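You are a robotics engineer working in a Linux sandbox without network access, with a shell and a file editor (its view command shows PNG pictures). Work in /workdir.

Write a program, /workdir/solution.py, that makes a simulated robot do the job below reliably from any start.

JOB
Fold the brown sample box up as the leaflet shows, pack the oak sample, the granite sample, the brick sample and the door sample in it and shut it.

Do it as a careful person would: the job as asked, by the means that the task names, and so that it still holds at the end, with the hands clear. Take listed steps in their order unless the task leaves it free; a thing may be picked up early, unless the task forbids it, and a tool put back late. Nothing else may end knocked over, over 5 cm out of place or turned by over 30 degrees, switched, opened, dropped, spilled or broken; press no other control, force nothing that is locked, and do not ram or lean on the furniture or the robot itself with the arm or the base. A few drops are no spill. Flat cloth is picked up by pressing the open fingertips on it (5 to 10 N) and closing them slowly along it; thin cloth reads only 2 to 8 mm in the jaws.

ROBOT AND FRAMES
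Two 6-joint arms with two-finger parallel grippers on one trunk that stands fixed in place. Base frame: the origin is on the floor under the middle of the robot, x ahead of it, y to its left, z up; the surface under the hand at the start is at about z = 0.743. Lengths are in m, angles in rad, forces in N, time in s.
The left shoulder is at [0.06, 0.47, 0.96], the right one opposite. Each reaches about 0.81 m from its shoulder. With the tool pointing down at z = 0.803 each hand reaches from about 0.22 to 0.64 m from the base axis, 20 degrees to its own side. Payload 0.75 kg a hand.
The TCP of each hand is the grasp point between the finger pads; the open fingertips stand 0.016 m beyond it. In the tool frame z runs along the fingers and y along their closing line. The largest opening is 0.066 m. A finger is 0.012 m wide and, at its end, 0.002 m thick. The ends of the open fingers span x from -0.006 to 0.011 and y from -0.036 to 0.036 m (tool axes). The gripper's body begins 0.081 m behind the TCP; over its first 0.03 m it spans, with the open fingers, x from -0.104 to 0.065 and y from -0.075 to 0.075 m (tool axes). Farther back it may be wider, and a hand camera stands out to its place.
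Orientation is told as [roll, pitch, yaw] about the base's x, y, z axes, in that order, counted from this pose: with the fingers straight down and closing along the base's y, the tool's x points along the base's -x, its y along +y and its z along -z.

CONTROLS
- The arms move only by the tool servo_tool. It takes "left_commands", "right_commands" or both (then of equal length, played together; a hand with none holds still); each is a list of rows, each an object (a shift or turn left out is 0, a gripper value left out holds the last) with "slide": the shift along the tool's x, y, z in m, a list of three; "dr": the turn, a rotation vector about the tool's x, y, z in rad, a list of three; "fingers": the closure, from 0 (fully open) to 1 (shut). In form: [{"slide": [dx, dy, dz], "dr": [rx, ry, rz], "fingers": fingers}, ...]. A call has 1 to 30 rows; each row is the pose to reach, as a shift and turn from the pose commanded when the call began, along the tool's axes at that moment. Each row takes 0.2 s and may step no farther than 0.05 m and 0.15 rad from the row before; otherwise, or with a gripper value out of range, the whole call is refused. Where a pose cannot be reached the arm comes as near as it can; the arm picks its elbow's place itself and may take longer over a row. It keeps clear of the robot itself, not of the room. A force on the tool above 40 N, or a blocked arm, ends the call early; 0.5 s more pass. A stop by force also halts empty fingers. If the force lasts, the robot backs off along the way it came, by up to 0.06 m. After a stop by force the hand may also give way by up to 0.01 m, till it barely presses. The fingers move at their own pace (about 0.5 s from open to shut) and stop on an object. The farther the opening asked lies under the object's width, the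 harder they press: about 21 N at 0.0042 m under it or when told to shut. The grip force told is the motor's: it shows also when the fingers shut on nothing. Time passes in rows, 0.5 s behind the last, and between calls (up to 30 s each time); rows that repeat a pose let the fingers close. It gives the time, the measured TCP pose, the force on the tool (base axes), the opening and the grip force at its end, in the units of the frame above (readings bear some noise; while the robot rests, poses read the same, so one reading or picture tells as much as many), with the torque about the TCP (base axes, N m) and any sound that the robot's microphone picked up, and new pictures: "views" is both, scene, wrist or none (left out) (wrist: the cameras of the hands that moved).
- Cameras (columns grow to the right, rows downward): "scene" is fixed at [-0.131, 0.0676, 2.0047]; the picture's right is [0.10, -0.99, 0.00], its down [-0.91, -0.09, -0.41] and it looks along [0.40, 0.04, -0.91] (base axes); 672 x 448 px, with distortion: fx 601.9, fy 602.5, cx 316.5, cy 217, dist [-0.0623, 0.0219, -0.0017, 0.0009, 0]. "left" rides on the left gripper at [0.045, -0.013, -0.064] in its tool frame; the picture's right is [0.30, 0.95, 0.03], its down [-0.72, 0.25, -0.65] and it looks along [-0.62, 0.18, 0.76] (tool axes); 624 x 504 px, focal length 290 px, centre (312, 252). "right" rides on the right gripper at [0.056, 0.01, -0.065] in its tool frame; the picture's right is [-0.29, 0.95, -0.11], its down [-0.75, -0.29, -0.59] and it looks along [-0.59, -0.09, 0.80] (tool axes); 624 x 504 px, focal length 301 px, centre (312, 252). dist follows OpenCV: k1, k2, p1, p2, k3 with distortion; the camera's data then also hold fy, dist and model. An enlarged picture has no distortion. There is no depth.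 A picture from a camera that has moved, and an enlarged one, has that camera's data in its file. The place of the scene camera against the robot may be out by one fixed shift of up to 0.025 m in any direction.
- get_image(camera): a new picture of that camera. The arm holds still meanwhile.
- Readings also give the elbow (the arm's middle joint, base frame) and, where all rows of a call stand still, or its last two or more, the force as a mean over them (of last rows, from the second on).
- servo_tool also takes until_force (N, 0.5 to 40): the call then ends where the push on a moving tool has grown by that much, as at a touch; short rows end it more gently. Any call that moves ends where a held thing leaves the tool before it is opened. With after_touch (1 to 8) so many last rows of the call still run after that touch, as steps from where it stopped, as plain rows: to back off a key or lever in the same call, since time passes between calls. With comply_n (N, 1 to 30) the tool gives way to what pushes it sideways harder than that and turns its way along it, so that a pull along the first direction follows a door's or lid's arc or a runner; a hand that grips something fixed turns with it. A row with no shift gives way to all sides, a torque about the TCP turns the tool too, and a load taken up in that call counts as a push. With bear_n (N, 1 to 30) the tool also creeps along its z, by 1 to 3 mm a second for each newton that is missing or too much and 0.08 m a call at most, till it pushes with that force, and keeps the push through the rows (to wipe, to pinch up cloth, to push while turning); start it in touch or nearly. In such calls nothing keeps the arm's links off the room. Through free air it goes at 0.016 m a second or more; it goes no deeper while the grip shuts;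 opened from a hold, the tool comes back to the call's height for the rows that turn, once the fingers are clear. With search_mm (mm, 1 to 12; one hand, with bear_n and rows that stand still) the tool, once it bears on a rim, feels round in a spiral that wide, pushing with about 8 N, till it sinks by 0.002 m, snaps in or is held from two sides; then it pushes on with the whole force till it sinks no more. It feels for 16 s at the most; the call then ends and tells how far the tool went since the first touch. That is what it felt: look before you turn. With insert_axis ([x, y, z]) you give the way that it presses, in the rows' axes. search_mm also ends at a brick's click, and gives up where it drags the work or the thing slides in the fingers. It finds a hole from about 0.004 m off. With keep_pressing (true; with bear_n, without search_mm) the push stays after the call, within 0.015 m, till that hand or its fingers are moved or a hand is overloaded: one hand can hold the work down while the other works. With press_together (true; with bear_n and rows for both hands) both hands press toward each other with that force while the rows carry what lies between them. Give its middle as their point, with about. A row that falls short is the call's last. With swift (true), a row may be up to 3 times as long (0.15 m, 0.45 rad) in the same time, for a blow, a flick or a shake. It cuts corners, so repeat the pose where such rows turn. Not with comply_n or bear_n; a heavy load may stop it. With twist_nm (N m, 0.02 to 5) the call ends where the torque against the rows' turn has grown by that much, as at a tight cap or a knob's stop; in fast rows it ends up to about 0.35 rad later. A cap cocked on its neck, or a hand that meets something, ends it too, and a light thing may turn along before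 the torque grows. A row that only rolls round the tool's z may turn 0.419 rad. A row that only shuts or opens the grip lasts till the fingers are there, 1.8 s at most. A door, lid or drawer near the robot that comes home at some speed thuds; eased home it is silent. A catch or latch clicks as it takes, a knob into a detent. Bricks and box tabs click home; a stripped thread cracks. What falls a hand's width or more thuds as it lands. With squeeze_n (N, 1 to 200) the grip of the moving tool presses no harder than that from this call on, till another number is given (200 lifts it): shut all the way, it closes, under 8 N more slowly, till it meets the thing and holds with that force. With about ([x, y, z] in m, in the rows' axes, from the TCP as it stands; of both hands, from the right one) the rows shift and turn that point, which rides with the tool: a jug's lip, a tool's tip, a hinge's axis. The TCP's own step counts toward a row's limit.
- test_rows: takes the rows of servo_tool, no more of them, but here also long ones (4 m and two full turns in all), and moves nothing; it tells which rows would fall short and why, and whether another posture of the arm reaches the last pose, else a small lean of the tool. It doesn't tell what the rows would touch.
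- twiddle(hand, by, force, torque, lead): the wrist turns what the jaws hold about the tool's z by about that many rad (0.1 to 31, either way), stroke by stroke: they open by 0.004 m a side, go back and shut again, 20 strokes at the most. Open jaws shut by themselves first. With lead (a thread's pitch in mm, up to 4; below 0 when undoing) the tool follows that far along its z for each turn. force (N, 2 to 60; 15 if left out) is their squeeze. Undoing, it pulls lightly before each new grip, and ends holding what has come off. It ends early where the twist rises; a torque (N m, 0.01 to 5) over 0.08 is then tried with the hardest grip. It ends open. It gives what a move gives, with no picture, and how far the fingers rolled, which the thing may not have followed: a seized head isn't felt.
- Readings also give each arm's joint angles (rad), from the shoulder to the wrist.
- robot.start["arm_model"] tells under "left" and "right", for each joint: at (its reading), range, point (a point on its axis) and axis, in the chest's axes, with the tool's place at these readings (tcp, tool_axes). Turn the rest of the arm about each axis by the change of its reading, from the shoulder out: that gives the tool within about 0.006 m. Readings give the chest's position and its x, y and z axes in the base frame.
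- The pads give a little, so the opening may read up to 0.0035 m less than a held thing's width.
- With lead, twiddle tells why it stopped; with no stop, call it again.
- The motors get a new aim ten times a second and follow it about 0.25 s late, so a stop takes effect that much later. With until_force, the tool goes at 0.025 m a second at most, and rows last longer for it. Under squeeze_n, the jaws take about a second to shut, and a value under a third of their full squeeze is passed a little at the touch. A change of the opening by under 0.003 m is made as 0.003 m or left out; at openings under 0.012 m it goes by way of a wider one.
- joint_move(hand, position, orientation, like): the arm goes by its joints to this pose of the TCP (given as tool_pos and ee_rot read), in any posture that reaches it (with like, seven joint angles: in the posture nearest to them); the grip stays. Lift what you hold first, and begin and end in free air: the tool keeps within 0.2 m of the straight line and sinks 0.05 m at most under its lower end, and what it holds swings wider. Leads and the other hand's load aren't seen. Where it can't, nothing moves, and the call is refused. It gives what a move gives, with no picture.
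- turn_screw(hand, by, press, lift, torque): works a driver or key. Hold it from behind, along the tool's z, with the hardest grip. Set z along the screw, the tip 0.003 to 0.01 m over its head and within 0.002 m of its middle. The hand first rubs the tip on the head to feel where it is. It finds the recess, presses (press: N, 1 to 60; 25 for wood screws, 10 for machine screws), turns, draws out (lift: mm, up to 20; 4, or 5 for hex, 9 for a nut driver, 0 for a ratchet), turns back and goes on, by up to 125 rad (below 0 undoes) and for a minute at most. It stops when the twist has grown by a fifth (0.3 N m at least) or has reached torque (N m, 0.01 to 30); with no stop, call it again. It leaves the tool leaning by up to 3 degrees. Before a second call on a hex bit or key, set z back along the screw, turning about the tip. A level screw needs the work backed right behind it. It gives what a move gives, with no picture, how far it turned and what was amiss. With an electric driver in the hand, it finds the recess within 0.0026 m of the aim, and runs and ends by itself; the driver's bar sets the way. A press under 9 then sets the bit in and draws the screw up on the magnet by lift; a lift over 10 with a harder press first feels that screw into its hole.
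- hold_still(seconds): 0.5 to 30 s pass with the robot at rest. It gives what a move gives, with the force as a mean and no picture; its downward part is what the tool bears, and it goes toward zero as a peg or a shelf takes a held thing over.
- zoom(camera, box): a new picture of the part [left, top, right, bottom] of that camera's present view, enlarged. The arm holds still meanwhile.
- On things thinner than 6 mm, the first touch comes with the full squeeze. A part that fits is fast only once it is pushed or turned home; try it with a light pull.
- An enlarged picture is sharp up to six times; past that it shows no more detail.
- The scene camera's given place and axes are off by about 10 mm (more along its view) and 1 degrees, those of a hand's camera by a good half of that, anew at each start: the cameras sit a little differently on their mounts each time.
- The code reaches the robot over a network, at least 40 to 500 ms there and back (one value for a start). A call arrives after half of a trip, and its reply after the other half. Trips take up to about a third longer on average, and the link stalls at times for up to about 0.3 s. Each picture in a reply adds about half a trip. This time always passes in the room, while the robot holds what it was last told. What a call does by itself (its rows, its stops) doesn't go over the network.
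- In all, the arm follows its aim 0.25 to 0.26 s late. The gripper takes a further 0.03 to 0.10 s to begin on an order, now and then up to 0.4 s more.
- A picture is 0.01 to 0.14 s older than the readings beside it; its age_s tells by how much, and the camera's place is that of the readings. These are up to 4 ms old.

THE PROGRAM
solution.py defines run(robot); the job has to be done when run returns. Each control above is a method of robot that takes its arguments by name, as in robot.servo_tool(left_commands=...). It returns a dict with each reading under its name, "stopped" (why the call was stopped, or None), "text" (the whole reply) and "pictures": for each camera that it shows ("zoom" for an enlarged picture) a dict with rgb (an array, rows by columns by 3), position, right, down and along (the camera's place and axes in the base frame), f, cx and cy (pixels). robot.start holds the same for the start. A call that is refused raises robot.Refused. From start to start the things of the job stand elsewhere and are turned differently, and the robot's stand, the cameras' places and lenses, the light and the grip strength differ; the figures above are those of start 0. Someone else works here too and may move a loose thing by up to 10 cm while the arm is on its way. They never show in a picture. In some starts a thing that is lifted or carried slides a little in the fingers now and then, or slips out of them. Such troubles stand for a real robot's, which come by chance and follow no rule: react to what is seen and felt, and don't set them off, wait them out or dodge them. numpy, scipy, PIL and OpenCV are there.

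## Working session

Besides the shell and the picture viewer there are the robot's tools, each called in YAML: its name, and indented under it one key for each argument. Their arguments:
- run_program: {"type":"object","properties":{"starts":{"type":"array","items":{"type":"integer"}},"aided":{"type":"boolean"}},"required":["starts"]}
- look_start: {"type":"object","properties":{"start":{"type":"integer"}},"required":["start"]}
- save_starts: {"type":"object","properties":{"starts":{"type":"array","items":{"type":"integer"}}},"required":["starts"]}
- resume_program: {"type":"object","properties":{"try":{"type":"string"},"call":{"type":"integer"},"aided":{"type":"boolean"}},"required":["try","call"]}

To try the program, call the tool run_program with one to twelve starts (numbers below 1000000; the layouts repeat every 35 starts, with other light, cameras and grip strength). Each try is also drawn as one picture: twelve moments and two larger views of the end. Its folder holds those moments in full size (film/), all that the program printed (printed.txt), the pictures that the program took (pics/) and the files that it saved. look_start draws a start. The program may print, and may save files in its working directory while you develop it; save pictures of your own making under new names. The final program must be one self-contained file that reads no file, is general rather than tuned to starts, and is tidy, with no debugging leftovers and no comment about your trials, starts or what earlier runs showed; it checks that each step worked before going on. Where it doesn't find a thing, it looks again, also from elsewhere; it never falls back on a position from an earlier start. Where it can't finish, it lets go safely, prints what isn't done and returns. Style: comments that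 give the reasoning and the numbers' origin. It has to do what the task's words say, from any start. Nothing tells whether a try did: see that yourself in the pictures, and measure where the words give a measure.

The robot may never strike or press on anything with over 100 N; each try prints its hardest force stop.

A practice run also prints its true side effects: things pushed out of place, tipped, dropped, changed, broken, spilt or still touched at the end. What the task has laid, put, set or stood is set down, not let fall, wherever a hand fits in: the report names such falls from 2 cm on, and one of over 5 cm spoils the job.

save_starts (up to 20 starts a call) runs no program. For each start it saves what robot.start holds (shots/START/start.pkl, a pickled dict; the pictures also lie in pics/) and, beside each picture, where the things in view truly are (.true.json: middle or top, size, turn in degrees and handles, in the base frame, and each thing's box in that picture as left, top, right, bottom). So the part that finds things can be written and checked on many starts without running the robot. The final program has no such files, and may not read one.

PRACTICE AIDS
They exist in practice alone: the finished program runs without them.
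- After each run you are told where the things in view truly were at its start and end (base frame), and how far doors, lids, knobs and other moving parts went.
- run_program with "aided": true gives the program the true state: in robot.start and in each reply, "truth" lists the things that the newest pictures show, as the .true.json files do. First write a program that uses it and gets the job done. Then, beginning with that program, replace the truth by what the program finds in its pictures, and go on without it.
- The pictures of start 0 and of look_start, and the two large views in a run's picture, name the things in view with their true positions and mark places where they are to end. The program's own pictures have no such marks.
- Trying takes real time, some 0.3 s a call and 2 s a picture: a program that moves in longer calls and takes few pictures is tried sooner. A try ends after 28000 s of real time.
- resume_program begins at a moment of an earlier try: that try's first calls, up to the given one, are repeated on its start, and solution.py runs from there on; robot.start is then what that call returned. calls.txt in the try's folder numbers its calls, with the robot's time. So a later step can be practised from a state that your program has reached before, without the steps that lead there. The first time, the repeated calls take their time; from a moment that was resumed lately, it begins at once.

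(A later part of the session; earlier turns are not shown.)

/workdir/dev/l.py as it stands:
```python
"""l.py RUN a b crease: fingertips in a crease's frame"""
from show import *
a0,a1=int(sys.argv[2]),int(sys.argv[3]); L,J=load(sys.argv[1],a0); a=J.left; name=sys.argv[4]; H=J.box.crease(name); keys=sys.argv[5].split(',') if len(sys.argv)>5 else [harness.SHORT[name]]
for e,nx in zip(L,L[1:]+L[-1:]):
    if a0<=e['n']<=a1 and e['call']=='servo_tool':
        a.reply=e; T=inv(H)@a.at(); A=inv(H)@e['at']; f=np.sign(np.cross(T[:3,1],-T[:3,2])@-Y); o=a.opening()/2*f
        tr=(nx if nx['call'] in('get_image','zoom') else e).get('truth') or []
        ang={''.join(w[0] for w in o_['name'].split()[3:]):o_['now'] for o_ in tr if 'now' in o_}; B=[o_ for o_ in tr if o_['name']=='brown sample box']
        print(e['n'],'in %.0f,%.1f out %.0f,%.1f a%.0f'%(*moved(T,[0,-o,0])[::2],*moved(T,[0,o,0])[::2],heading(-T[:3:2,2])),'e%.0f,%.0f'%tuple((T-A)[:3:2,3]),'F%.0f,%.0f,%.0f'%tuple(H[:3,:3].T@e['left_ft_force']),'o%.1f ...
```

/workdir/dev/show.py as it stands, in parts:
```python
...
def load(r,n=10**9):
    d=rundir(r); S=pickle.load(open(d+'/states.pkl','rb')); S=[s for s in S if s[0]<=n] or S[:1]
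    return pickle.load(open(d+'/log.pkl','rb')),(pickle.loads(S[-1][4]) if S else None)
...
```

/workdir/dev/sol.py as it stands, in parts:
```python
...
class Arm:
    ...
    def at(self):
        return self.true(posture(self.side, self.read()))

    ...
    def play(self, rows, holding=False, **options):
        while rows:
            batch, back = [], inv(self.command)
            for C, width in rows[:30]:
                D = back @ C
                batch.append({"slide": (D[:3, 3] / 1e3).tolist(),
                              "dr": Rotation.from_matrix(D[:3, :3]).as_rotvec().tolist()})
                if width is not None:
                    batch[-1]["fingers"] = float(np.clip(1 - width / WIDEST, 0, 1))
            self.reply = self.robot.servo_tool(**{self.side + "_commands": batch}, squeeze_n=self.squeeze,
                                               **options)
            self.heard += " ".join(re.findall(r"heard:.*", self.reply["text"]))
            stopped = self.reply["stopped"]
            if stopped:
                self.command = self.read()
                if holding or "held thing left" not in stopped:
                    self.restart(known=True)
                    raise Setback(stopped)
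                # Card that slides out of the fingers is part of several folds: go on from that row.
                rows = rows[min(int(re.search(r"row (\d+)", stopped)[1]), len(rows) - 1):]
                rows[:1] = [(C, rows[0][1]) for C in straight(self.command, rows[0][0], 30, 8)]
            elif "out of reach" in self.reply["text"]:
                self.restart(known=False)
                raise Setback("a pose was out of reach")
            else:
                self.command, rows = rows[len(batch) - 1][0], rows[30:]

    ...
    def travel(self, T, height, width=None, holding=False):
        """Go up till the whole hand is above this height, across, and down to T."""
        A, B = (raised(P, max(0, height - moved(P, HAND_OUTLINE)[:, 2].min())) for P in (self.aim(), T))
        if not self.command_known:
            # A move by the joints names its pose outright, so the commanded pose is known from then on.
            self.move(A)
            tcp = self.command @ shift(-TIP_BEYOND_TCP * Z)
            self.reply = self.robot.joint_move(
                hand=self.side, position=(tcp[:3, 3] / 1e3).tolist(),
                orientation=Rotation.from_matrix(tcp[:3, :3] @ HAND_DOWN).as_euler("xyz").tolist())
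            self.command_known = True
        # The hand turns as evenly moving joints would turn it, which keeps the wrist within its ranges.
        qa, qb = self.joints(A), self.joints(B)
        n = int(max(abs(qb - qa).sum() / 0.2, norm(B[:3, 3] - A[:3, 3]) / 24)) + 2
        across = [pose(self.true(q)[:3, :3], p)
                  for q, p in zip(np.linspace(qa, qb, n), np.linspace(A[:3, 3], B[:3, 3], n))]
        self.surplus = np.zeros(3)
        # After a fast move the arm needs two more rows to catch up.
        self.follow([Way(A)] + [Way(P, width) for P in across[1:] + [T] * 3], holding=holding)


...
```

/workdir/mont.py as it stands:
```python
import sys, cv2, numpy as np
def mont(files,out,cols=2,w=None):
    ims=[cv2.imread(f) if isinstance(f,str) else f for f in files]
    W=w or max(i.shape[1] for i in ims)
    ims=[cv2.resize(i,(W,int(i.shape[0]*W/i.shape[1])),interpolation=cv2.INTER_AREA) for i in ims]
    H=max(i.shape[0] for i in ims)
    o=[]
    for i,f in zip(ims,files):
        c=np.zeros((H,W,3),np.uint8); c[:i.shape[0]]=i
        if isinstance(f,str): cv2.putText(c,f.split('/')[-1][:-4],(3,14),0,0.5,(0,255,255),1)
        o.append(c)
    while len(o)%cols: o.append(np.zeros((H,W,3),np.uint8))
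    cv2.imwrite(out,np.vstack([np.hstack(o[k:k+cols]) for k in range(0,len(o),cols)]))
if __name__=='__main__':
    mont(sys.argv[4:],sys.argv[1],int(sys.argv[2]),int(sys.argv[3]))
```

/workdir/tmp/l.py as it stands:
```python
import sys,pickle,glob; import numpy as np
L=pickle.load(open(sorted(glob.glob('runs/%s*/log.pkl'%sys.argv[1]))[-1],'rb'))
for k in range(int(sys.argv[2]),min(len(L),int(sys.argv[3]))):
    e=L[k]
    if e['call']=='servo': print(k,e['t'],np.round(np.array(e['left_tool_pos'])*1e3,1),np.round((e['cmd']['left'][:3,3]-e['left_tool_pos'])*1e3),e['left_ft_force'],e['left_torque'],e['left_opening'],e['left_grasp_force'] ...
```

```bash
cd /workdir && sed -n 1,175p dev/prim.py
```

```text
from bot1 import *
from box import *
d2r=np.radians
def pol(r,a,off=0): a=d2r(a); return np.array([r*np.cos(a)+off*np.sin(a),r*np.sin(a)-off*np.cos(a)])
def ht(H,p,a,w=0,s=0,lean=0,flip=1):
    """tool in hinge frame H: point p (u,n mm) is w mm outward of the tool's middle; the hand lies in direction a (deg; 90 upright)"""
    back=np.array([np.cos(d2r(a)),0,np.sin(d2r(a))]); out=np.array([back[2],0,-back[0]])
    return H@tool(np.array([p[0],s,p[1]])-w*out,-(back*np.cos(d2r(lean))+Y*np.sin(d2r(lean))),flip*out)
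BODY=np.array([(x,y,z) for x in (-22,22) for y in (-75,75) for z in (-88,-115)]+[(65,y,-80) for y in (-25,25)]+[(-104,y,z) for y in (-22,22) for z in (-125,-150)])/1e3
def solve(b,h,Ts):
    Q=[ik(h,inv(b.cal[h][1])@T@pose(p=-TIP)) for T in Ts]
    return None if any(q is None for q in Q) else np.array(Q)
def cost(b,h,Ts,z0):
    Q=solve(b,h,Ts)
    if Q is None or (Q<LO+.1).any() or (Q>HI-.1).any() or np.abs(np.diff(Q,axis=0)).max(initial=0)>2: return 1e9
    P=np.concatenate([app(T,BODY) for T in Ts])
    if P[:,2].min()<z0+.008 or ((P[:,0]<.175)&(P[:,2]<.84)).any(): return 1e9
    return max(0,.25-Q[:,4].min())*20+.1*abs(Q[0,5])
def choose(b,h,gen,z0):
    o=sorted((cost(b,h,gen(dict(lean=l,flip=f)),z0)+abs(l)/10,l,f) for l in range(-24,25,3) for f in (1,-1))
    if o[0][1]: print('choose',np.round(o[0],2))
    assert o[0][0]<1e8
    return dict(lean=o[0][1],flip=o[0][2])
def up(T,d): return pose(p=[0,0,d/1e3])@T
def transit(b,h,T,z):
    A=b.aim(h)
    if A[2,3]<z: b.move(h,up(A,1e3*(z-A[2,3])))
    if b.lost: b.hop(h,b.aim(h)); b.lost=False
    G=up(T,max(0,1e3*(z-T[2,3]))); q1=ik(h,inv(b.cal[h][1])@G@pose(p=-TIP))-b.cal[h][0]; q0=b.q[h]; A=b.aim(h)
    n=int(max(np.abs(q1-q0)[[0,1,2,3,4,5]].sum()/0.13,np.linalg.norm(A[:3,3]-G[:3,3])/0.025))+1
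    b.follow(h,[pose(b.true(h,q0+(q1-q0)*k/n)[:3,:3],A[:3,3]+(G[:3,3]-A[:3,3])*k/n) for k in range(1,n+1)])
    b.move(h,T)
class Job:
    def __init__(s,robot):
        s.b,s.B=start11(robot); s.z=s.B[2,3]; s.ang={}; s.h='left'
        if s.b.r['t']<.5: s.b.hop('right',tool([330,-300,950])); s.b.hop('left',tool([380,200,900]))
        elif s.b.at('left')[2,3]>s.z+.07: s.b.hop('left',up(s.b.at('left'),15))
        s.see([0,0,0],'start',130)
    def see(s,p,tag='',w=70,wrist=True):
        if wrist: s.ang.update(angles(s.b.pic(s.h)))
        r=s.b.peek(app(s.B,p),w,tag); s.ang.update(angles(r))
        T={''.join(w[0] for w in o['name'].split()[3:]):o for o in r['truth'] if 'now' in o}; B=tbox(r,s.z); num=den=0
        for n,o in T.items():
            if n in ('rs','ls','fw','bw','l','wt','iw'):
                a=-B[:3,:3]@crease(n)[:3,1]; num+=np.cross(a,o['axis'])[2]; den+=1
        s.B=B@pose(rot(Z,num/max(den,1)))
    def st(s,H,k):
        b=s.b; T=inv(H)@b.at(s.h); o=b.r['left_opening']/2*k['flip']; i_,o_=app(T,[0,-o,0])*1e3,app(T,[0,o,0])*1e3
        return 'in %.1f,%.1f out %.1f,%.1f op %.1f'%(i_[0],i_[2]-1.5,o_[0],o_[2]+1.5,abs(o)*2e3)
    def lift(s,n,top=28,sq=11,fz=18,sv=0,gap=4,a1=140,pull=True):
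        b,h=s.b,s.h; H=hinge(s.B,s.ang,n); W=WIDTH[n]; P=(inv(s.B)@H)[:3,3]; op=min(66,W+12); tilt=np.degrees(3.4/W)
        g=lambda k:[ht(H,(W+gap,-1.5),90-tilt,op/2,sv,0,k['flip'])]+[ht(H,pol(W-10,a),a,0,sv,**k) for a in np.linspace(90,a1,12)]
        k=choose(b,h,g,s.z); T0=g(k)[0]; f=k['flip']; ax=-H[:3,1]; b.follow(h,[b.aim(h)],grip=1-op/66,squeeze_n=sq)
        tip=lambda side,T=None:app(b.at(h) if T is None else T,[0,side*f*b.r['left_opening']/2,0])
        transit(b,h,up(T0,20),s.z+.09); b.move(h,up(T0,6),step=.005); b.settle(h,.0015)
        b.push(h,[0,0,-fz]); b.follow(h,[T0],ff=0,vmax=.007); log=[s.st(H,k)]; zt=tip(1)[2]
        b.follow(h,[T0@pose(p=[0,f*d/1e3,0]) for d in (1,3,4,4,4)],grip=1,ff=0); o=b.r['left_opening']; log.append(s.st(H,k))
        p=tip(1); T=pose(p=p-tip(1,T0))@T0; p*=1e3
        if o*1e3<W-2:
            o2=W+6; T1=about(p,ax,-2)@T; sh=pose(p=[0,-f*(o2/1e3-o)/2,0]); d=tilt-np.degrees(3/o2-(.003-(tip(-1)[2]-zt))/o); T=about(p,ax,d)@T@sh
            b.push(h,[0,0,-fz],[0,f*o/2,0]); b.follow(h,[T1,T1,T1@sh,T1@sh,T1@sh,T],grip=[1,1-o2/66],ff=0)
            b.push(h,[0,0,-fz]); b.follow(h,[T]*6,grip=[1-o2/66]*2+[1],ff=0); o=b.r['left_opening']; log.append(s.st(H,k))
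        b.push(h,[0,0,-fz],[0,-f*o/2,0]); p=tip(-1,T)*1e3; R=lambda a:about(p,ax,a)@T
        while ik(h,inv(b.cal[h][1])@R(top)@pose(p=-TIP))[4]<.2 or abs(ik(h,inv(b.cal[h][1])@R(top)@pose(p=-TIP))[3])>1.2: top-=1
        def free(T):
            b.push(h,[0,0,-6],[0,-f*o/2,0]); b.follow(h,[T],ff=0,vmax=.015); o1=b.r['left_opening']; o3=min(.066,o1+.007)
            b.follow(h,[T,T]+[T@pose(p=[0,f*(o3-o)/2*x,0]) for x in (.5,1,1)],grip=[1-x/.066 for x in (o1,o1,(o1+o3)/2,o3)],ff=0); return pose(p=[0,f*(o3-o)/2,0])
        b.follow(h,[R(a) for a in np.linspace(2,top,12)]+[R(top)]*8+[R(a) for a in np.linspace(top,8,5)],ff=0); log.append(s.st(H,k)); assert b.r['left_opening']>.035,log
        sh=free(R(8)); T=about(p,H[:3,0],-k['lean'])@R(1)
        b.move(h,T@sh,turn=.04,ff=0); b.push(h,[0,0,-fz],[0,-f*o/2,0]); b.follow(h,[T@sh]*2+[T]*4,grip=1,ff=0,vmax=.01); log.append(s.st(H,k))
        b.follow(h,[R(a) for a in np.linspace(2,45,16)]+[R(45)]*10+[R(a) for a in np.linspace(45,18,6)],ff=0); log.append(s.st(H,k))
        free(R(18)); b.push(h,[0,0,0]); b.follow(h,[b.aim(h),up(b.aim(h),10)],vmax=.015); print(top,*log,sep=' | '); s.see(P,'rest',wrist=False)
        if not pull: return
        H=pose(p=Z*(zt-s.z))@hinge(s.B,s.ang,n)
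        th=s.ang[n]+(s.ang.get('iw',0)*.88 if n=='wt' else 0); depth=14; aa=np.linspace(th,90,20); ws=3+depth/np.tan(d2r(aa))
        Ts=[ht(H,pol(W,a,1.5)-[0,depth],90,w/2,sv,**k) for a,w in zip(aa,ws)]
        b.move(h,Ts[0],step=.005); b.follow(h,Ts[:1]*3+Ts+Ts[-1:]*2,grip=list(1-np.r_[ws[0]+8,ws[0]+2,ws[0],ws-3]/66),squeeze_n=200); print(s.st(H,k)); s.see(P,'pulled',wrist=False)
        s.held=H,k,W-depth,P,sv
    def over(s,a1=140,top=140,fz=4,hold=20):
        b,h=s.b,s.h; H,k,r,P,sv=s.held; Ts=[ht(H,pol(r,a),a,0,sv,**k) for a in np.linspace(90,a1,18)]
        b.push(h,[0,0,-fz],lock=False); b.follow(h,Ts); s.see(P,'turned',wrist=False)
        if top>a1:
            w=13; T=lambda a:ht(H,pol(r,a,1.5),min(a1,max(a,90)),w/2,sv,**k)
            b.follow(h,[ht(H,pol(r,a),a1,0,sv,**k) for a in (a1+4,a1+8)])
            b.follow(h,[T(a1+8)]*3+[T(a) for a in np.linspace(a1+10,top,6)]+[T(top)]*hold,grip=1-w/66); s.see(P,'pressed',wrist=False)
            b.push(h,[0,0,0],lock=False); b.follow(h,[T(a) for a in np.linspace(top,100,16)])
        else: b.follow(h,Ts[-1:]*hold+Ts[::-1]+[ht(H,pol(r,80),85,0,sv,**k)]); b.push(h,[0,0,0],lock=False)
        b.follow(h,[b.aim(h)]*2,grip=.4); b.move(h,up(b.aim(h),40)); s.see(P,'rest')
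    def drag(s,p,yaw,at=(0,0),fz=4):
        b,h=s.b,s.h; G=pose(rot(Z,d2r(yaw)),[*p,s.z]); L=tool([*at,3]); b.follow(h,[b.aim(h)],grip=0,squeeze_n=11)
        transit(b,h,up(s.B@L,8),s.z+.09); b.push(h,[0,0,-fz]); b.follow(h,[s.B@L],ff=0,vmax=.007); b.move(h,G@L,step=.012,turn=.06)
        b.push(h,[0,0,0]); b.follow(h,[G@L,up(G@L,10),up(G@L,40)],vmax=.015); s.see([0,0,0],'dragged',130)
    def ear(s,n,top=155,r=33,depth=14,fz=2,hold=15):
        b,h=s.b,s.h; H=hinge(s.B,s.ang,n); th=s.ang.get(n,0); sg=np.sign(H[2,1]); P=(inv(s.B)@H)[:3,3]
        T=lambda a,f:H@pose(rot(Y,-d2r(a)))@tool([r,sg*(25-depth),0],-sg*Y,f*Z)
        f=min((1,-1),key=lambda f:cost(b,h,[T(a,f) for a in np.linspace(th,top,12)],s.z)); b.follow(h,[b.aim(h)],grip=.6)
        transit(b,h,up(T(th,f),30),s.z+.09); b.move(h,T(th,f),step=.008); b.settle(h,.002); b.follow(h,[b.aim(h)]*3,grip=1); b.push(h,[0,0,-fz],lock=False)
        b.follow(h,[T(a,f) for a in np.linspace(th,90,16)]); s.see(P,'half '+n,wrist=False)
        b.follow(h,[T(a,f) for a in np.linspace(95,top,12)]+[T(top,f)]*hold); s.see(P,'turned',wrist=False)
        b.follow(h,[T(a,f) for a in np.linspace(top,92,9)]); b.push(h,[0,0,0],lock=False); b.follow(h,[b.aim(h)]*2); b.follow(h,[b.aim(h)]*2,grip=.5); b.move(h,up(b.aim(h),40)); s.see(P,'rest')
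    def carry(s,n,p,yaw,sv=0,depth=20):
        b,h=s.b,s.h; H=hinge(s.B,s.ang,n); th=s.ang[n]; G=pose(rot(Z,d2r(yaw)),[*p,s.z])@inv(s.B)
        g=lambda k:[M@ht(H,pol(WIDTH[n]-depth,th),th+5,0,sv,**k) for M in (np.eye(4),G)]
        A,B=g(choose(b,h,g,s.z)); b.follow(h,[b.aim(h)],grip=.5); transit(b,h,up(A,35),s.z+.09); b.move(h,A,step=.008); b.follow(h,[A]*3,grip=1)
        b.move(h,B,step=.012,turn=.06); b.follow(h,[B]*2,grip=.5); b.move(h,up(B,45)); s.see([0,0,0],'carried',130)
    def wall(s,a1=142,a2=160):
        b,h=s.b,s.h; H,k,r,P,sv=s.held; B=s.B.copy(); P=[0,-.09,.03]
        T=lambda fw,ab:ht(hinge(B,dict(fw=fw,wt=(ab-fw)/2),'iw'),pol(r,(ab-fw)/2),(ab-fw)/2,0,sv,**k)
        T=lambda fw,ab:ht(hinge(B,dict(fw=fw,wt=ab-fw-10),'iw'),pol(r,10),10,0,sv,**k); f0=s.ang['fw']; a0=f0+s.ang['wt']+s.ang['iw']
        b.push(h,[0,0,-2],lock=False); b.follow(h,[T(f0,a) for a in np.linspace(a0,a1,8)]); s.see(P,'curled',wrist=False)
        for j in range(3): b.follow(h,[T(f0+(92-f0)*x,a1+(a2-a1)*x) for x in np.linspace(j/3,(j+1)/3,8)]); s.see(P,'raised',wrist=False)
        b.follow(h,[T(92,a2)]*20); s.see(P,'raised',wrist=False)
        b.push(h,[0,0,0],lock=False); b.follow(h,[T(92-37*x,a2-25*x) for x in np.linspace(0,1,10)]); b.follow(h,[b.aim(h)]*2,grip=.4); b.move(h,b.aim(h)@pose(p=[0,0,-.03])); s.see(P,'rest')
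    def roll(s,rho=40):
        b,h=s.b,s.h; B=s.B.copy(); P=[0,-.09,.03]; f0=s.ang['fw']; a0=f0+s.ang['wt']+s.ang['iw']
        def T(fw,ab,t,slack,k):
            wt=np.interp(ab-fw,[0,150,180],[0,10,70]); F=frames(dict(fw=fw,wt=wt,iw=ab-fw-wt)); p=app(F['iw'],[0,-.1435-rho/1e3,0])*1e3; c=app(F['wt'],[0,-.1435,0] if wt<15 else [0,-.1365,0])*1e3
            z=np.array([0,np.sin(d2r(t)),-np.cos(d2r(t))]); out=np.array([0,z[2],-z[1]]); w=min(66,(c-p)@out+slack)
            return B@tool(p+out*w/2,z,k['flip']*out),1-w/66
        K=[(f0,a0-10,15,25),(f0+10,172,15,10),(75,200,8,4),(88,230,0,1),(90,268,0,0)]
        S=[[a+(np.array(c)-a)*x for x in np.linspace(0,1,13)[1:]] for a,c in zip(np.array(K),K[1:])]
        k=choose(b,h,lambda k:[T(*x,k)[0] for x in K],s.z); T0,g=T(*K[0],k); b.follow(h,[b.aim(h)],grip=g); transit(b,h,T0,s.z+.12); b.settle(h,.002)
        for seg in S:
            Ts,gs=zip(*[T(*x,k) for x in seg]); r=b.follow(h,list(Ts),grip=list(gs)); print([l for l in r['text'].split('\n') if 'sound' in l or 'click' in l]); s.see(P,'roll')
        r=b.follow(h,[b.aim(h)]*4,grip=1,squeeze_n=8); print([l for l in r['text'].split('\n') if 'sound' in l or 'click' in l]); s.see(P,'pinched')
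        b.push(h,[0,0,-20],lock=False); r=b.follow(h,[up(b.aim(h),-4)]*3,vmax=.007); print([l for l in r['text'].split('\n') if 'sound' in l or 'click' in l]); s.see(P,'pressed'); b.push(h,[0,0,0],lock=False); b.follow(h,[up(b.aim(h),4)],vmax=.01)
        b.follow(h,[b.aim(h)]*3,grip=.6); s.see(P,'open'); b.move(h,up(b.aim(h),70)); s.see(P,'rest')
    def grab(s,n,depth=14,sv=0):
        b,h=s.b,s.h; H=hinge(s.B,s.ang,n); th=s.ang[n]; r=WIDTH[n]-depth
        g=lambda k:[ht(H,pol(r+30,th),th,0,sv,**k),ht(H,pol(r,th),th,0,sv,**k)]
        k=choose(b,h,g,s.z); A,B=g(k); b.follow(h,[b.aim(h)],grip=.5); transit(b,h,A,s.z+.11); b.move(h,B,step=.008); b.follow(h,[B]*3,grip=1,squeeze_n=200)
        s.held=H,k,r,(inv(s.B)@H)[:3,3],sv
    def rear(s,t0,t1,fz=18,sq=14):
        b,h=s.b,s.h; H=hinge(s.B,s.ang,'fw'); th=s.ang['fw']; P=[0,-.09,.02]
        a=(66+4-1.5-62*np.cos(d2r(th-t0)))/np.cos(d2r(t0)); a_true=a-4
        T=lambda t,w,k,z=0:ht(H,(-a,1.5+z),90+t,-w/2,0,**k)
        k=choose(b,h,lambda k:[T(t,60,k) for t in np.linspace(t0,t1,8)],s.z); f=k['flip']
        b.follow(h,[b.aim(h)],grip=0,squeeze_n=sq); out=pose(p=H[:3,0]*.018)
        transit(b,h,out@T(t0,66,k,30),s.z+.11); b.move(h,out@T(t0,66,k,4),step=.008); b.settle(h,.0015); b.move(h,T(t0,66,k,4),step=.004)
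        b.push(h,[0,0,-fz],[0,-f*.033,0]); b.follow(h,[T(t0,66,k)],ff=0,vmax=.007); log=[s.st(H,k)]
        ts=np.linspace(t0,t1,20); ths=np.minimum(91,ts+np.degrees(np.arcsin(np.clip(np.sin(d2r(th-t0))+a_true/62*(np.sin(d2r(ts))-np.sin(d2r(t0))),0,1))))
        ws=a_true*np.cos(d2r(ts))+62*np.cos(d2r(ths-ts))+1.5; n=min(20,(ths<91).sum()+1); ts,ws=ts[:n],ws[:n]; print(np.round(ths[n-1]),ts[-1],ws[-1])
        Ts=[T(t,w-2,k) for t,w in zip(ts,ws)]; g=list(1-(ws-7)/66)
        b.follow(h,Ts[:1]*4,grip=g[0],ff=0); log.append(s.st(H,k))
        b.follow(h,Ts+Ts[-1:]*20,grip=g,ff=0); log.append(s.st(H,k)); s.see(P,'held',wrist=False)
        b.push(h,[0,0,-6],[0,-f*.033,0]); b.follow(h,Ts[:n//2:-1],ff=0,vmax=.015); t=ts[n//2]; b.follow(h,[T(t,66,k)]*2,grip=0,ff=0)
        b.push(h,[0,0,0]); b.follow(h,[T(t,66,k),T(t,66,k,5)],vmax=.015); b.move(h,pose(p=H[:3,0]*.005)@T(t,66,k,5)@pose(p=[0,0,-.09])); print(*log,sep=' | '); s.see(P,'rest')
    def roll2(s,sq=6):
        b,h=s.b,s.h; B=s.B.copy(); P=[0,-.09,.03]; f0=s.ang['fw']; wt=s.ang['wt']; a0=f0+wt+s.ang['iw']
        def T(fw,ab,k,d=10,t=None):
            F=frames(dict(fw=fw,wt=wt,iw=ab-fw-wt)); p=app(F['iw'],[0,-.169,.0015])*1e3; t=ab-180 if t is None else t
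            z=np.array([0,-np.sin(d2r(t)),-np.cos(d2r(t))]); out=np.array([0,z[2],-z[1]])
            return B@tool(p+z*d,z,k['flip']*out)
        K=[(f0,a0),(f0+5,f0+5+112),(70,182),(92,200),(92,230)]
        k=choose(b,h,lambda k:[T(*x,k) for x in K],s.z); b.follow(h,[b.aim(h)],grip=0,squeeze_n=sq); transit(b,h,T(*K[0],k,-15),s.z+.13); b.settle(h,.0015); b.move(h,T(*K[0],k),step=.005); b.follow(h,[b.aim(h)]*6,grip=1); s.see(P,'gripped')
        for a,c in zip(np.array(K),K[1:]):
            b.follow(h,[T(*(a+(c-a)*x),k) for x in np.linspace(0,1,10)[1:]]); s.see(P,'roll',wrist=False)
    def sample(s,n):
        return next(o for o in s.b.pic('scene')['truth'] if o['name']==n+' sample')
    def shift(s,h,n,p,yaw,dz=0):
        b=s.b; o=s.sample(n); c=np.array([*o['centre'][:2],s.z+.005]); ya=o['yaw']
        def T(c,ya):
            az=np.degrees(np.arctan2(c[1]-SH[h][1],c[0]-SH[h][0])); ya=(ya-az+90)%180-90+az
            return tool(np.array(c)*1e3,-Z,rot(Z,d2r(ya))@Y)
        A,B=T(c,ya),T([*p,s.z+.005+dz],yaw); b.follow(h,[b.aim(h)],grip=0); transit(b,h,up(A,40),s.z+.12); b.move(h,A,step=.008); b.settle(h,.002); b.follow(h,[A]*4,grip=1,squeeze_n=200); print(b.r[h+'_opening'])
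        transit(b,h,up(B,20),s.z+.12); b.move(h,B,step=.005); b.follow(h,[B]*3,grip=0); b.move(h,up(B,100))
    def wall2(s,rel=70):
        b,h=s.b,s.h; H,k,r,P,sv=s.held; B=s.B.copy(); P=[0,-.09,.03]
        T=lambda fw,rel:ht(hinge(B,dict(fw=fw,wt=4),'iw'),pol(r,rel),rel,0,sv,**k); a0=s.ang['iw']
        for j in range(3): b.follow(h,[T(94*x,a0+(rel-a0)*x) for x in np.linspace(j/3,(j+1)/3,8)]); s.see(P,'raised',wrist=False)
        b.follow(h,[T(94,rel)]*20); s.see(P,'raised',wrist=False)
        b.follow(h,[T(94-40*x,rel) for x in np.linspace(0,1,10)]); b.follow(h,[b.aim(h)]*2,grip=.4); b.move(h,b.aim(h)@pose(p=[0,0,-.03])); s.see(P,'rest')
    def noise(s,r):
        l=[l for l in r['text'].split('\n') if 'sound' in l or 'click' in l or 'heard' in l]
        if l: print(l)
```

View /workdir/start0/pics/000_scene.png

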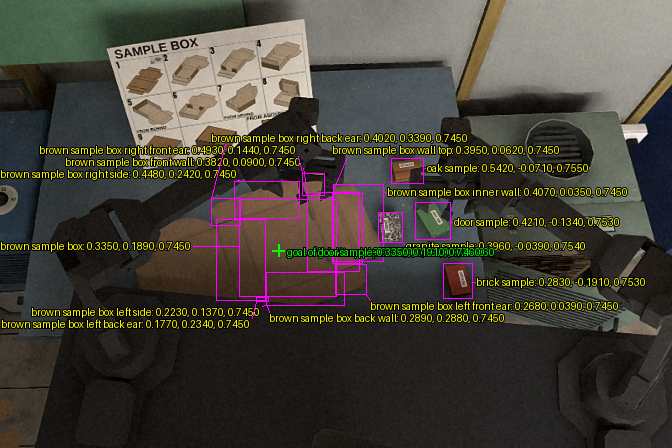

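```bash
cd /workdir && ls runs | tail -12; ./lg 062_start14 'sample' | head -70
```

```text
060_start1
060_start11
060_start5
061_start1
061_start11
061_start5
062_start0
062_start1
062_start11
062_start14
062_start5
062_start7
== 062_start14
0 0s  survey 
50 138s   leaflet [710.  204.   -3.7] 3.7
72 199s  fold_flap far side 83 87
72 199s   pry_up far side
72 199s    choose [438. 252. -31.] -16 1 lee 10
106 247s   look 441 248 -31.7 (d-11,1,0 t0) n198 0.98 F31
106 247s   pry_up far side
106 247s    choose [500. 420. -32.] 0 -1 lee 16
106 247s    slide_to [500.  420.  -31.7]
115 271s    look 501 387 -31.0 (d-9,1,-0 t0) n209 0.95 F20
115 271s    choose [501. 387. -31.] 0 -1 lee 7
146 321s   look 495 390 -30.3 (d-10,1,-0 t0) rs=12/11 n244 0.97 F32
146 321s   pry_up far side
146 321s    choose [495. 390. -30.] 0 -1 lee 7
175 369s   look 493 392 -30.5 (d-9,1,0 t0) rs=31/27 n219 0.95 F32
175 369s   bend far side 149.1
175 369s    choose [493. 392. -31.] 8 -1 lee 16
193 418s   look 492 391 -31.0 (d-11,1,0 t0) rs=77/78 n161 0.81 F10
193 418s   bend far side 158.6
193 418s    choose [492. 391. -31.] 8 -1 lee 28
199 437s    STOP stopped in row 16 (left hand): the held thing left the tool; the commanded pose is now the measured one
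210 472s   look 473 412 -36.9 (d-8,-1,0 t0) rs=77/75 n152 0.72 F10
210 472s   bend far side 168.1
210 472s    choose [485. 400. -40.] 0 -1 lee 17
210 472s    slide_to [485. 400. -40.]
221 502s    look 487 396 -40.5 (d-10,0,-1 t0) rs=77/81 n168 0.98 F11
221 502s    choose [487. 396. -41.] 0 -1 lee 17
229 522s    STOP stopped in row 18 (left hand): the held thing left the tool; the commanded pose is now the measured one
239 551s   look 475 420 -44.7 (d-6,-0,-1 t0) rs=79/76 n138 0.68 F8
239 551s   bend far side 176
239 551s    choose [485. 400. -40.] 0 -1 lee 17
239 551s    slide_to [485. 400. -40.]
250 582s    look 486 396 -40.7 (d-11,0,0 t0) rs=79/82 n177 0.99 F8
250 582s    choose [486. 396. -41.] 0 -1 lee 18
258 601s    STOP stopped in row 14 (left hand): the held thing left the tool; the commanded pose is now the measured one
272 640s   SETBACK in look the box does not look as it should
272 640s  FAILED [('run', 92), ('fold_flap', 1441), ('look', 1047)] Setback('the box does not look as it should')
272 640s  real 432s cpu 48s
```

```bash
cd /workdir && grep -n "def " dev/prim.py | sed -n 28,80p; awk '/def over2/,/def [a-z]*[^2]\(s,/' dev/prim.py | head -30; cat solution.py; ./py dev/l.py 062_start14 175 210 "far side"
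```

```text
173:    def noise(s,r):
177:    def roll3(s,rho=39):
179:        def T(fw,ab,t,w,F,k):
193:    def keys(s,T,K,P,n=10,grip=None,**kw):
200:    def roll4(s,sq=26):
209:    def tip(s,side,n,top,sv,lean,depth=24,hold=15,back=None):
216:    def front(s):
228:        def go(K,side,shut=False):
240:    def tip2(s,side='ls',a0=108,a1=46,fz=16):
243:        def T(t,a,d,f):
251:    def front2(s):
256:        def go(K,side,shut=False):
268:    def cop(s,f):
271:    def lift2(s,n,top=45,sq=15,fz=24,sv=0,gap=4.5,a1=140):
273:        def T(t,k,w=op,a=op-W-gap):
287:    def pull(s,n,sv=0,a1=140):
295:    def back(s,top=94):
301:    def shut(s):
303:        def T(bw,A,a,w,d,k):
309:    def over2(s,top=168,a1=135):
312:        def go(K,shut=False,n=8):
321:    def pack(s):
336:    def go(s,T,K,P,n=10,see=True,**kw):
342:    def shut2(s,d1=30,d2=35,top=108,late=False):
344:        def T(bw,A,a,w,d,k):
346:        def V(A,lf,k,slack=0):
    def over2(s,top=168,a1=135):
        b,h=s.b,s.h; H,k,r,P,sv=s.held
        T=lambda th,a,w:ht(H,pol(r,th,1.5),a,w/2,sv,**k)
        def go(K,shut=False,n=8):
            Ts=[];g=[]
            for a,c in zip(np.array(K),K[1:]):
                for x in np.linspace(0,1,n+1)[1:]:
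                    v=a+(c-a)*x; b.push(h,[0,0,-v[3]],lock=False); Ts+=b.path(h,[T(*v[:3])]); g.append(1 if shut else 1-v[2]/66)
            r=b.play({h:Ts},{h:g}); s.see(P,'%s'%(c,),wrist=False); s.noise(r)
        go([(90,90,3,0),(a1+6,a1,3,4)],True,14)
        go([(a1+6,a1,3,4),(a1+10,a1-15,20,7),(150,100,24,8),(top,92,24,8),(top,92,24,8)])
        go([(top,92,24,8),(140,100,24,5),(120,110,20,2),(98,98,20,0)]); b.move(h,up(b.aim(h),40)); s.see(P,'rest')
    def pack(s):
        b,h=s.b,s.h; b.hop('right',tool([330,-300,950]))
        for n,p in (('brick',(-39,35)),('granite',(39,35)),('door',(39,-29)),('oak',(-39,-29))):
            transit(b,h,tool([380,200,900]),s.z+.15)
            if n=='oak':
                o=s.sample(n); R=rot(Z,d2r(o['yaw'])); T=lambda c,R:tool([*c,s.z*1e3+6],R@[.6,0,-.8],R@Y); A=T(np.array(o['centre'][:2])*1e3,R); B=T([360,-10],R); r='right'
                transit(b,r,up(A,40),s.z+.12); b.move(r,A,step=.008); b.settle(r,.002); b.follow(r,[A]*4,grip=1); transit(b,r,up(B,20),s.z+.12); b.move(r,B,step=.005); b.follow(r,[B]*3,grip=0); b.move(r,up(B,100))
            else: s.shift('right',n,(.36,-.01),0)
            transit(b,'right',tool([330,-250,900]),s.z+.15)
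            for t in range(2):
                o=s.sample(n); ya=(o['yaw']+90)%180-90; A=tool([*np.array(o['centre'][:2])*1e3,s.z*1e3+7],-Z,rot(Z,d2r(ya))@Y); B=s.B@tool([*p,10])
                b.follow(h,[b.aim(h)],grip=0); transit(b,h,up(A,40),s.z+.12); b.move(h,A,step=.008); b.settle(h,.002); b.follow(h,[A]*4,grip=1); w=b.r['left_opening']
                if w>.02: break
                print('miss',n); b.move(h,up(A,100))
            transit(b,h,up(B,65),s.z+.12); b.settle(h,.0015); b.move(h,B,step=.008); b.follow(h,[B]*3,grip=1-(w+.006)/.066); b.move(h,up(B,100),step=.01)
    def go(s,T,K,P,n=10,see=True,**kw):
import sys; sys.path.insert(0,'/workdir/dev')
import sol, harness
run=harness.main(sol)
176 in 12,71.4 out 51,71.3 a89 e-4,33 F-4,-1,1 o38.8 g0 27 B-88,4,-2 t0
177 in 15,36.2 out 54,36.2 a90 e-1,-2 F-0,1,1 o38.8 g0 27 B-88,4,-2 t0
179 in 15,35.5 out 54,35.4 a90 e-0,-3 F-7,-2,0 o38.8 g0 27 B-88,4,-2 t0
180 in 18,42.2 out 57,42.3 a90 e2,4 F9,2,-2 o38.8 g0 27 B-88,4,-2 t0
181 in 16,40.1 out 55,40.3 a90 e1,2 F9,4,-2 o38.8 g0 27 B-88,4,-2 t0
182 in 17,38.5 out 56,38.7 a90 e2,1 F-4,-2,1 o38.8 g0 27 B-88,4,-2 t0
183 in 0,42.1 out 2,42.1 a90 e1,1 F6,2,-1 o2.0 g28 89 B-88,6,-2 t0
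184 in 0,42.1 out 2,42.1 a90 e1,1 F6,3,-2 o2.0 g28 89 B-88,6,-2 t0
185 in -26,29.2 out -25,30.5 a134 e7,4 F-2,-1,9 o1.9 g28 134 B-83,6,-2 t0
186 in -3,40.8 out -0,41.1 a96 e-0,-1 F-5,-2,1 o2.4 g10 95 B-86,3,-2 t0
187 in -1,41.4 out 1,41.5 a92 e1,-0 F-6,-3,-0 o2.4 g9 92 B-87,3,-2 t0
188 in -19,77.1 out 16,78.4 a92 e1,2 F-0,-1,-3 o34.3 g0 78 B-86,3,-2 t0
189 in -43,160.8 out -32,148.8 a80 e6,-15 F-7,-3,-1 o66.0 g0 78 B-86,3,-2 t0
190 in -64,179.4 out -29,162.2 a77 e-3,1 F-2,-1,-0 o66.0 g0 78 B-86,3,-2 t0
192 in -67,188.7 out -64,172.3 a83 e-0,1 F6,-0,-0 o66.0 g0 78 B-86,3,-2 t0
194 in -2,77.2 out 32,77.6 a91 e4,13 F1,1,0 o33.2 g0 78 B-86,3,-2 t0
195 in -3,63.4 out 30,63.4 a90 e2,-1 F1,0,1 o33.2 g0 78 B-86,3,-2 t0
197 in -7,59.2 out 26,58.9 a89 e-1,-6 F8,3,-2 o33.2 g0 78 B-86,3,-2 t0
198 in -6,64.2 out 27,64.1 a90 e-1,-1 F6,2,-2 o33.2 g0 78 B-86,3,-2 t0
199 in 6,40.5 out 9,40.5 a90 e7,-1 F-1,-0,0 o3.1 g2 88 B-83,4,-2 t0
200 in 4,52.1 out 6,52.1 a91 e4,11 F9,3,0 o2.0 g28 87 B-86,7,-1 t0
201 in 4,52.1 out 5,52.1 a91 e4,11 F8,3,0 o1.9 g28 87 B-86,7,-1 t0
202 in -22,37.3 out -20,38.7 a135 e11,12 F0,0,4 o1.9 g28 132 B-74,8,-2 t0
203 in -53,26.7 out -29,30.6 a99 e-28,-11 F6,2,-2 o24.5 g0 98 B-115,11,-2 t0
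204 in -18,50.1 out 3,53.5 a99 e6,12 F-6,-2,1 o21.3 g0 75 B-117,12,-2 t0
205 in -26,85.4 out 8,91.2 a100 e9,14 F1,0,-3 o34.3 g0 75 B-117,12,-2 t0
206 in -36,166.3 out -35,156.0 a84 e7,-9 F-7,-3,-1 o66.0 g0 75 B-117,12,-2 t0
207 in -61,187.8 out -25,172.0 a78 e-1,10 F-6,-3,-0 o66.0 g0 75 B-117,12,-2 t0
209 in -65,197.7 out -62,180.6 a85 e1,9 F6,0,-0 o66.0 g0 75 B-117,12,-2 t0
```

```bash
cd /workdir && grep -n -i "lost\|stopped" dev/bot*.py; cat > tmp/stops.py <<'E'
from show import *
for r in sorted(glob.glob('/workdir/runs/06*')):
    L,J=load(r.split('/')[-1])
    if J is None: continue
    for i,e in enumerate(L):
        if e.get('stopped') or 'out of reach' in e['text']:
            print(r[-12:],e['n'],e['text'][:230].replace('\n',' | '))
            a=J.left; o=[]
            for x in L[i-1:i+14]:
                if x['call'] in('servo_tool','joint_move'):
                    a.reply=x; o.append(x['call'][0]+str((a.at()-x['at'])[:3,3].round().astype(int)))
            print('   ',*o)
E
./py tmp/stops.py
```

```text
dev/bot0.py:4:    lost=False
dev/bot0.py:36:            if 'held thing left' in (r['stopped'] or ''):
dev/bot0.py:37:                import re; done=min(n-1,k+int(re.search(r'row (\d+)',r['stopped'])[1])); print('(left the tool)')
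dev/bot0.py:40:            if r['stopped'] or 'out of reach' in r['text']:
dev/bot0.py:41:                print('STOP',r['t'],r['stopped'],[l for l in r['text'].split('\n') if 'reach' in l]); s.lost=True
/060_start11 62 t: 155.1 | left_tool_pos: [0.5139, 0.1436, 0.7665] | left_ee_rot: [0.487, -0.164, -1.533] | left_ft_force: [-3.6, 2.6, 0.5] | left_torque: [-0.09, -0.05, -0.09] | left_opening: 0.0615 | left_grasp_force: 0.8 | left_joint angles: [0.698, 0.74, 0
    s[-1  1  0] s[ 6  2 -3]
s/060_start5 59 t: 143.4 | left_tool_pos: [0.3922, 0.4063, 0.758] | left_ee_rot: [-0.098, 0.01, -1.351] | left_ft_force: [-1.8, 0.3, 6.6] | left_torque: [0.11, -0.32, -0.02] | left_opening: 0.0655 | left_grasp_force: 0.1 | left_joint angles: [0.173, 0.457, 0.0
    s[-1 -1  0] s[1 0 4]
/061_start11 257 t: 481.5 | left_tool_pos: [0.3289, 0.1134, 0.769] | left_ee_rot: [0.745, 0.045, 1.672] | left_ft_force: [3.5, -2.7, 4.9] | left_torque: [0.09, 0.05, -0.07] | left_opening: 0.0519 | left_grasp_force: 0.2 | left_joint angles: [0.695, 0.948, 0.0, 
    s[-5  0 -2]
s/061_start5 190 t: 403.7 | left_tool_pos: [0.2942, 0.2442, 0.778] | left_ee_rot: [-0.691, -0.012, -1.194] | left_ft_force: [-0.6, -0.8, 2.7] | left_torque: [0.04, 0.12, 0.03] | left_opening: 0.0588 | left_grasp_force: 0.0 | left_joint angles: [0.468, 0.597, 0.
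    s[-6 -2 -2]
/062_start14 199 t: 437.0 | left_tool_pos: [0.5923, 0.3383, 0.8032] | left_ee_rot: [-0.029, 0.112, 1.028] | left_ft_force: [-0.7, 0.1, 0.3] | left_torque: [0.02, -0.05, -0.04] | left_opening: 0.0031 | left_grasp_force: 1.9 | left_joint angles: [0.201, 0.876, 0.
    s[-1  0 -1] s[ 6 -3 -1] s[ 5  0 11] s[ 5  0 11] s[11 -3 12] s[-24  14 -11] s[ 7  0 12] s[10 -2 14] s[  2 -11  -9] s[ 0  1 10] s[4 4 9] s[ 5  1 32] s[5 1 9]
/062_start14 229 t: 522.0 | left_tool_pos: [0.5789, 0.3233, 0.8087] | left_ee_rot: [-0.047, -0.037, 0.864] | left_ft_force: [0.9, -0.8, -0.2] | left_torque: [0.07, 0.07, 0.02] | left_opening: 0.0019 | left_grasp_force: 28.2 | left_joint angles: [0.281, 0.784, 0
    s[ 2 -1  0] s[ 9 -8  3] s[ 2 -5  5] s[ 1 -5  5] s[ 8 -4  7] s[-20  17 -11] s[ 6 -2 11] s[ 8 -3  9] s[-2 -3  9] s[3 2 9] s[ 0 -4 37] s[4 1 9]
/062_start14 258 t: 601.2 | left_tool_pos: [0.5753, 0.325, 0.8077] | left_ee_rot: [-0.039, -0.031, 0.861] | left_ft_force: [1.2, -0.6, 0.4] | left_torque: [0.04, 0.09, -0.01] | left_opening: 0.0031 | left_grasp_force: 1.1 | left_joint angles: [0.279, 0.777, 0.0
    s[ 0  0 -1] s[ 6 -6  2] s[ 2 -1  4] s[ 2 -1  4] s[ 8 -5  7] s[-22  18 -15] s[ 7 -2 12] s[ 9 -3 13] s[-3 -2 11] s[ 2  2 10] s[-4  4  8] s[-2  0  8]
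s/062_start5 144 t: 353.9 | left_tool_pos: [0.3726, 0.4026, 0.7976] | left_ee_rot: [-0.054, 0.314, -1.388] | left_ft_force: [-0.9, 0.4, -0.5] | left_torque: [-0.06, -0.1, -0.04] | left_opening: 0.0048 | left_grasp_force: 0.4 | left_joint angles: [0.36, 0.374, 0
    s[0 0 0] s[ 7  0 -2] s[ 6 -6  4] s[ 6 -6  4] s[12  0  6] s[-23  -9 -13] s[ 6 -1  4] s[ 6 -1  4] s[ -3 -10   6] s[ -3 -10   6] s[ 4 -3  2] s[ 3 -5  3]
s/062_start5 188 t: 469.8 | left_tool_pos: [0.2992, 0.2448, 0.7759] | left_ee_rot: [-0.728, 0.0, -1.192] | left_ft_force: [0.2, -0.6, 6.9] | left_torque: [0.14, -0.07, 0.02] | left_opening: 0.0511 | left_grasp_force: 0.1 | left_joint angles: [0.452, 0.634, 0.0,
    s[-3 -1 -2] s[-5 -2 -4] s[-4 -2 -4] s[-3  4 -1] s[-5  2  1] s[5 0 1] s[  9   4 -13] s[11  4  0] s[ 5 -3  4] s[ 6 -1  1] s[6 4 1]
s/062_start7 108 t: 257.3 | left_tool_pos: [0.5395, 0.3191, 0.7705] | left_ee_rot: [0.698, -0.033, -1.475] | left_ft_force: [-0.2, 1.0, 3.9] | left_torque: [-0.04, 0.11, -0.1] | left_opening: 0.0515 | left_grasp_force: 0.1 | left_joint angles: [0.424, 0.604, 0.
    s[ 5  0 -1] s[ 8  1 -2] s[ 3  1 -3] s[0 0 0] s[3 0 2]
s/062_start7 111 t: 262.1 | left_tool_pos: [0.5489, 0.3213, 0.7698] | left_ee_rot: [0.426, 0.002, -1.499] | left_ft_force: [0.7, -0.3, 5.0] | left_mean force: [0.52, -0.19, 4.74] | left_torque: [0.17, 0.02, -0.07] | left_opening: 0.0655 | left_grasp_force: 0.0 | 
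    s[0 0 0] s[3 0 2]
```

```bash
cd /workdir && cat > tmp/stops.py <<'E'
from show import *
L,J=load('062_start14')
for e in L:
    if e['n'] in (199,):
        print(e['text'][-900:]); print([k for k in e])
L,J=load('062_start7')
for e in L:
    if e['n'] in (108,111):
        print(e['text'][-420:])
L,J=load('060_start11')
for e in L:
    if e['n'] in (62,):
        print(e['text'][-420:])
E
./py tmp/stops.py; sed -n 25,54p dev/bot0.py
```

```text
t: 437.0
left_tool_pos: [0.5923, 0.3383, 0.8032]
left_ee_rot: [-0.029, 0.112, 1.028]
left_ft_force: [-0.7, 0.1, 0.3]
left_torque: [0.02, -0.05, -0.04]
left_opening: 0.0031
left_grasp_force: 1.9
left_joint angles: [0.201, 0.876, 0.0, 1.051, 0.122, 1.227, 1.187]
left_elbow: [0.323, 0.4171, 1.106]
right_tool_pos: [0.2862, -0.3307, 0.986]
right_ee_rot: [0.003, -0.009, -0.012]
right_ft_force: [-0.5, 0.1, 0.4]
right_torque: [0.09, -0.01, -0.04]
right_opening: 0.066
right_grasp_force: 0.1
right_joint angles: [0.552, -0.279, 0.0, 2.117, -0.002, 1.295, 0.564]
right_elbow: [0.0381, -0.483, 1.265]
left joints allow a turn about the tool's z of: [4.189, -1.745]
chest position: [0.0002, -0.0001, 0.9599]
chest axes: [[1.0, 0.0, 0.0], [0.0, 1.0, 0.0], [0.0, 0.0, 1.0]]
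stopped in row 16 (left hand): the held thing left the tool; the commanded pose is now the measured one
['stopped', 'text', 't', 'left_tool_pos', 'left_ee_rot', 'left_ft_force', 'left_torque', 'left_opening', 'left_grasp_force', 'left_joint angles', 'left_elbow', 'right_tool_pos', 'right_ee_rot', 'right_ft_force', 'right_torque', 'right_opening', 'right_grasp_force', 'right_joint angles', 'right_elbow', "left joints allow a turn about the tool's z of", 'chest position', 'chest axes', 'stopped in row 16 (left hand)', 'truth', 'call', 'n', 'pictures', 'at', 'st']
9
right_grasp_force: 0.0
right_joint angles: [0.552, -0.305, 0.0, 2.136, 0.021, 1.306, 0.585]
right_elbow: [0.0319, -0.4868, 1.2639]
left joints allow a turn about the tool's z of: [3.665, -2.443]
chest position: [-0.0002, -0.0002, 0.9598]
chest axes: [[1.0, 0.0, 0.0001], [0.0, 1.0, 0.0001], [-0.0001, -0.0001, 1.0]]
stopped in row 2 (left hand): the held thing left the tool; the commanded pose is now the measured one
, -0.1, 0.6]
right_mean force: [0.85, 0.85, 0.45]
right_torque: [-0.04, 0.1, -0.01]
right_opening: 0.0659
right_grasp_force: 0.0
right_joint angles: [0.552, -0.305, 0.0, 2.136, 0.021, 1.306, 0.585]
right_elbow: [0.0319, -0.4868, 1.2639]
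left joints allow a turn about the tool's z of: [2.269, -3.84]
chest position: [-0.0002, -0.0002, 0.9598]
chest axes: [[1.0, 0.0, 0.0001], [0.0, 1.0, 0.0001], [-0.0001, -0.0001, 1.0]]
 -0.084, 1.319, 0.578]
right_elbow: [0.0358, -0.486, 1.2651]
left joints allow a turn about the tool's z of: [2.618, -3.316]
chest position: [0.0, -0.0, 0.96]
chest axes: [[1.0, 0.0, 0.0], [0.0, 1.0, 0.0], [0.0, 0.0, 1.0]]
stops so far: 1, the hardest at 47 N
stopped in row 13 (left hand): the force on the tool passed its limit at 47 N (the readings are from after the stop); the commanded pose is now the measured one
        n=max(len(p) for p in paths.values())
        for k in range(0,n,30):
            a={}
            for h,p in paths.items():
                p=(p+[p[-1]]*(n-len(p)))[k:k+30]; I=inv(s.cmd[h]); rows=[]
                for j,T in enumerate(p):
                    D=I@T; row={'slide':D[:3,3].tolist(),'dr':logv(D[:3,:3]).tolist()}
                    if h in grip: row['fingers']=float(grip[h] if np.isscalar(grip[h]) else grip[h][min(k+j,len(grip[h])-1)])
                    rows.append(row)
                a[h+'_commands']=rows; s.cmd[h]=p[-1].copy()
            r=s.keep(s.robot.servo_tool(**a,**{q:v for q,v in kw.items() if q!='views' or k+30>=n}),'servo')
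            if 'held thing left' in (r['stopped'] or ''):
                import re; done=min(n-1,k+int(re.search(r'row (\d+)',r['stopped'])[1])); print('(left the tool)')
                for h in paths: s.cmd[h]=read_pose(r,h)
                return s.play({h:p[done:] for h,p in paths.items()},{h:g[done:] for h,g in grip.items()},**kw)
            if r['stopped'] or 'out of reach' in r['text']:
                print('STOP',r['t'],r['stopped'],[l for l in r['text'].split('\n') if 'reach' in l]); s.lost=True
                for h in paths: s.cmd[h]=read_pose(r,h)
                break
        return r
    def go(s,h,T,step=0.03,turn=0.12,grip=None,hold=0,**kw):
        return s.play({h:line(s.cmd[h],T,step,turn)+[T]*hold},{} if grip is None else {h:grip},**kw)
    def pic(s,c): return s.keep(s.robot.get_image(camera=c),'pic')
    def zoom(s,c,box): return s.keep(s.robot.zoom(camera=c,box=[int(b) for b in box]),'zoom')
def truth_box(r):
    T={o['name']:o for o in r['truth']}
    if 'brown sample box' not in T:
        o=T['brown sample box back wall']; R=rot(Z,np.arctan2(o['axis'][1],o['axis'][0])); return pose(R,o['pivot']-R@[0,.0815,.002])
    b=T['brown sample box']; c=np.array(b['centre']); a=np.radians(b['yaw'])
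    return pose(rot(Z,a),[c[0],c[1],b['foot_top_z'][0]])
```

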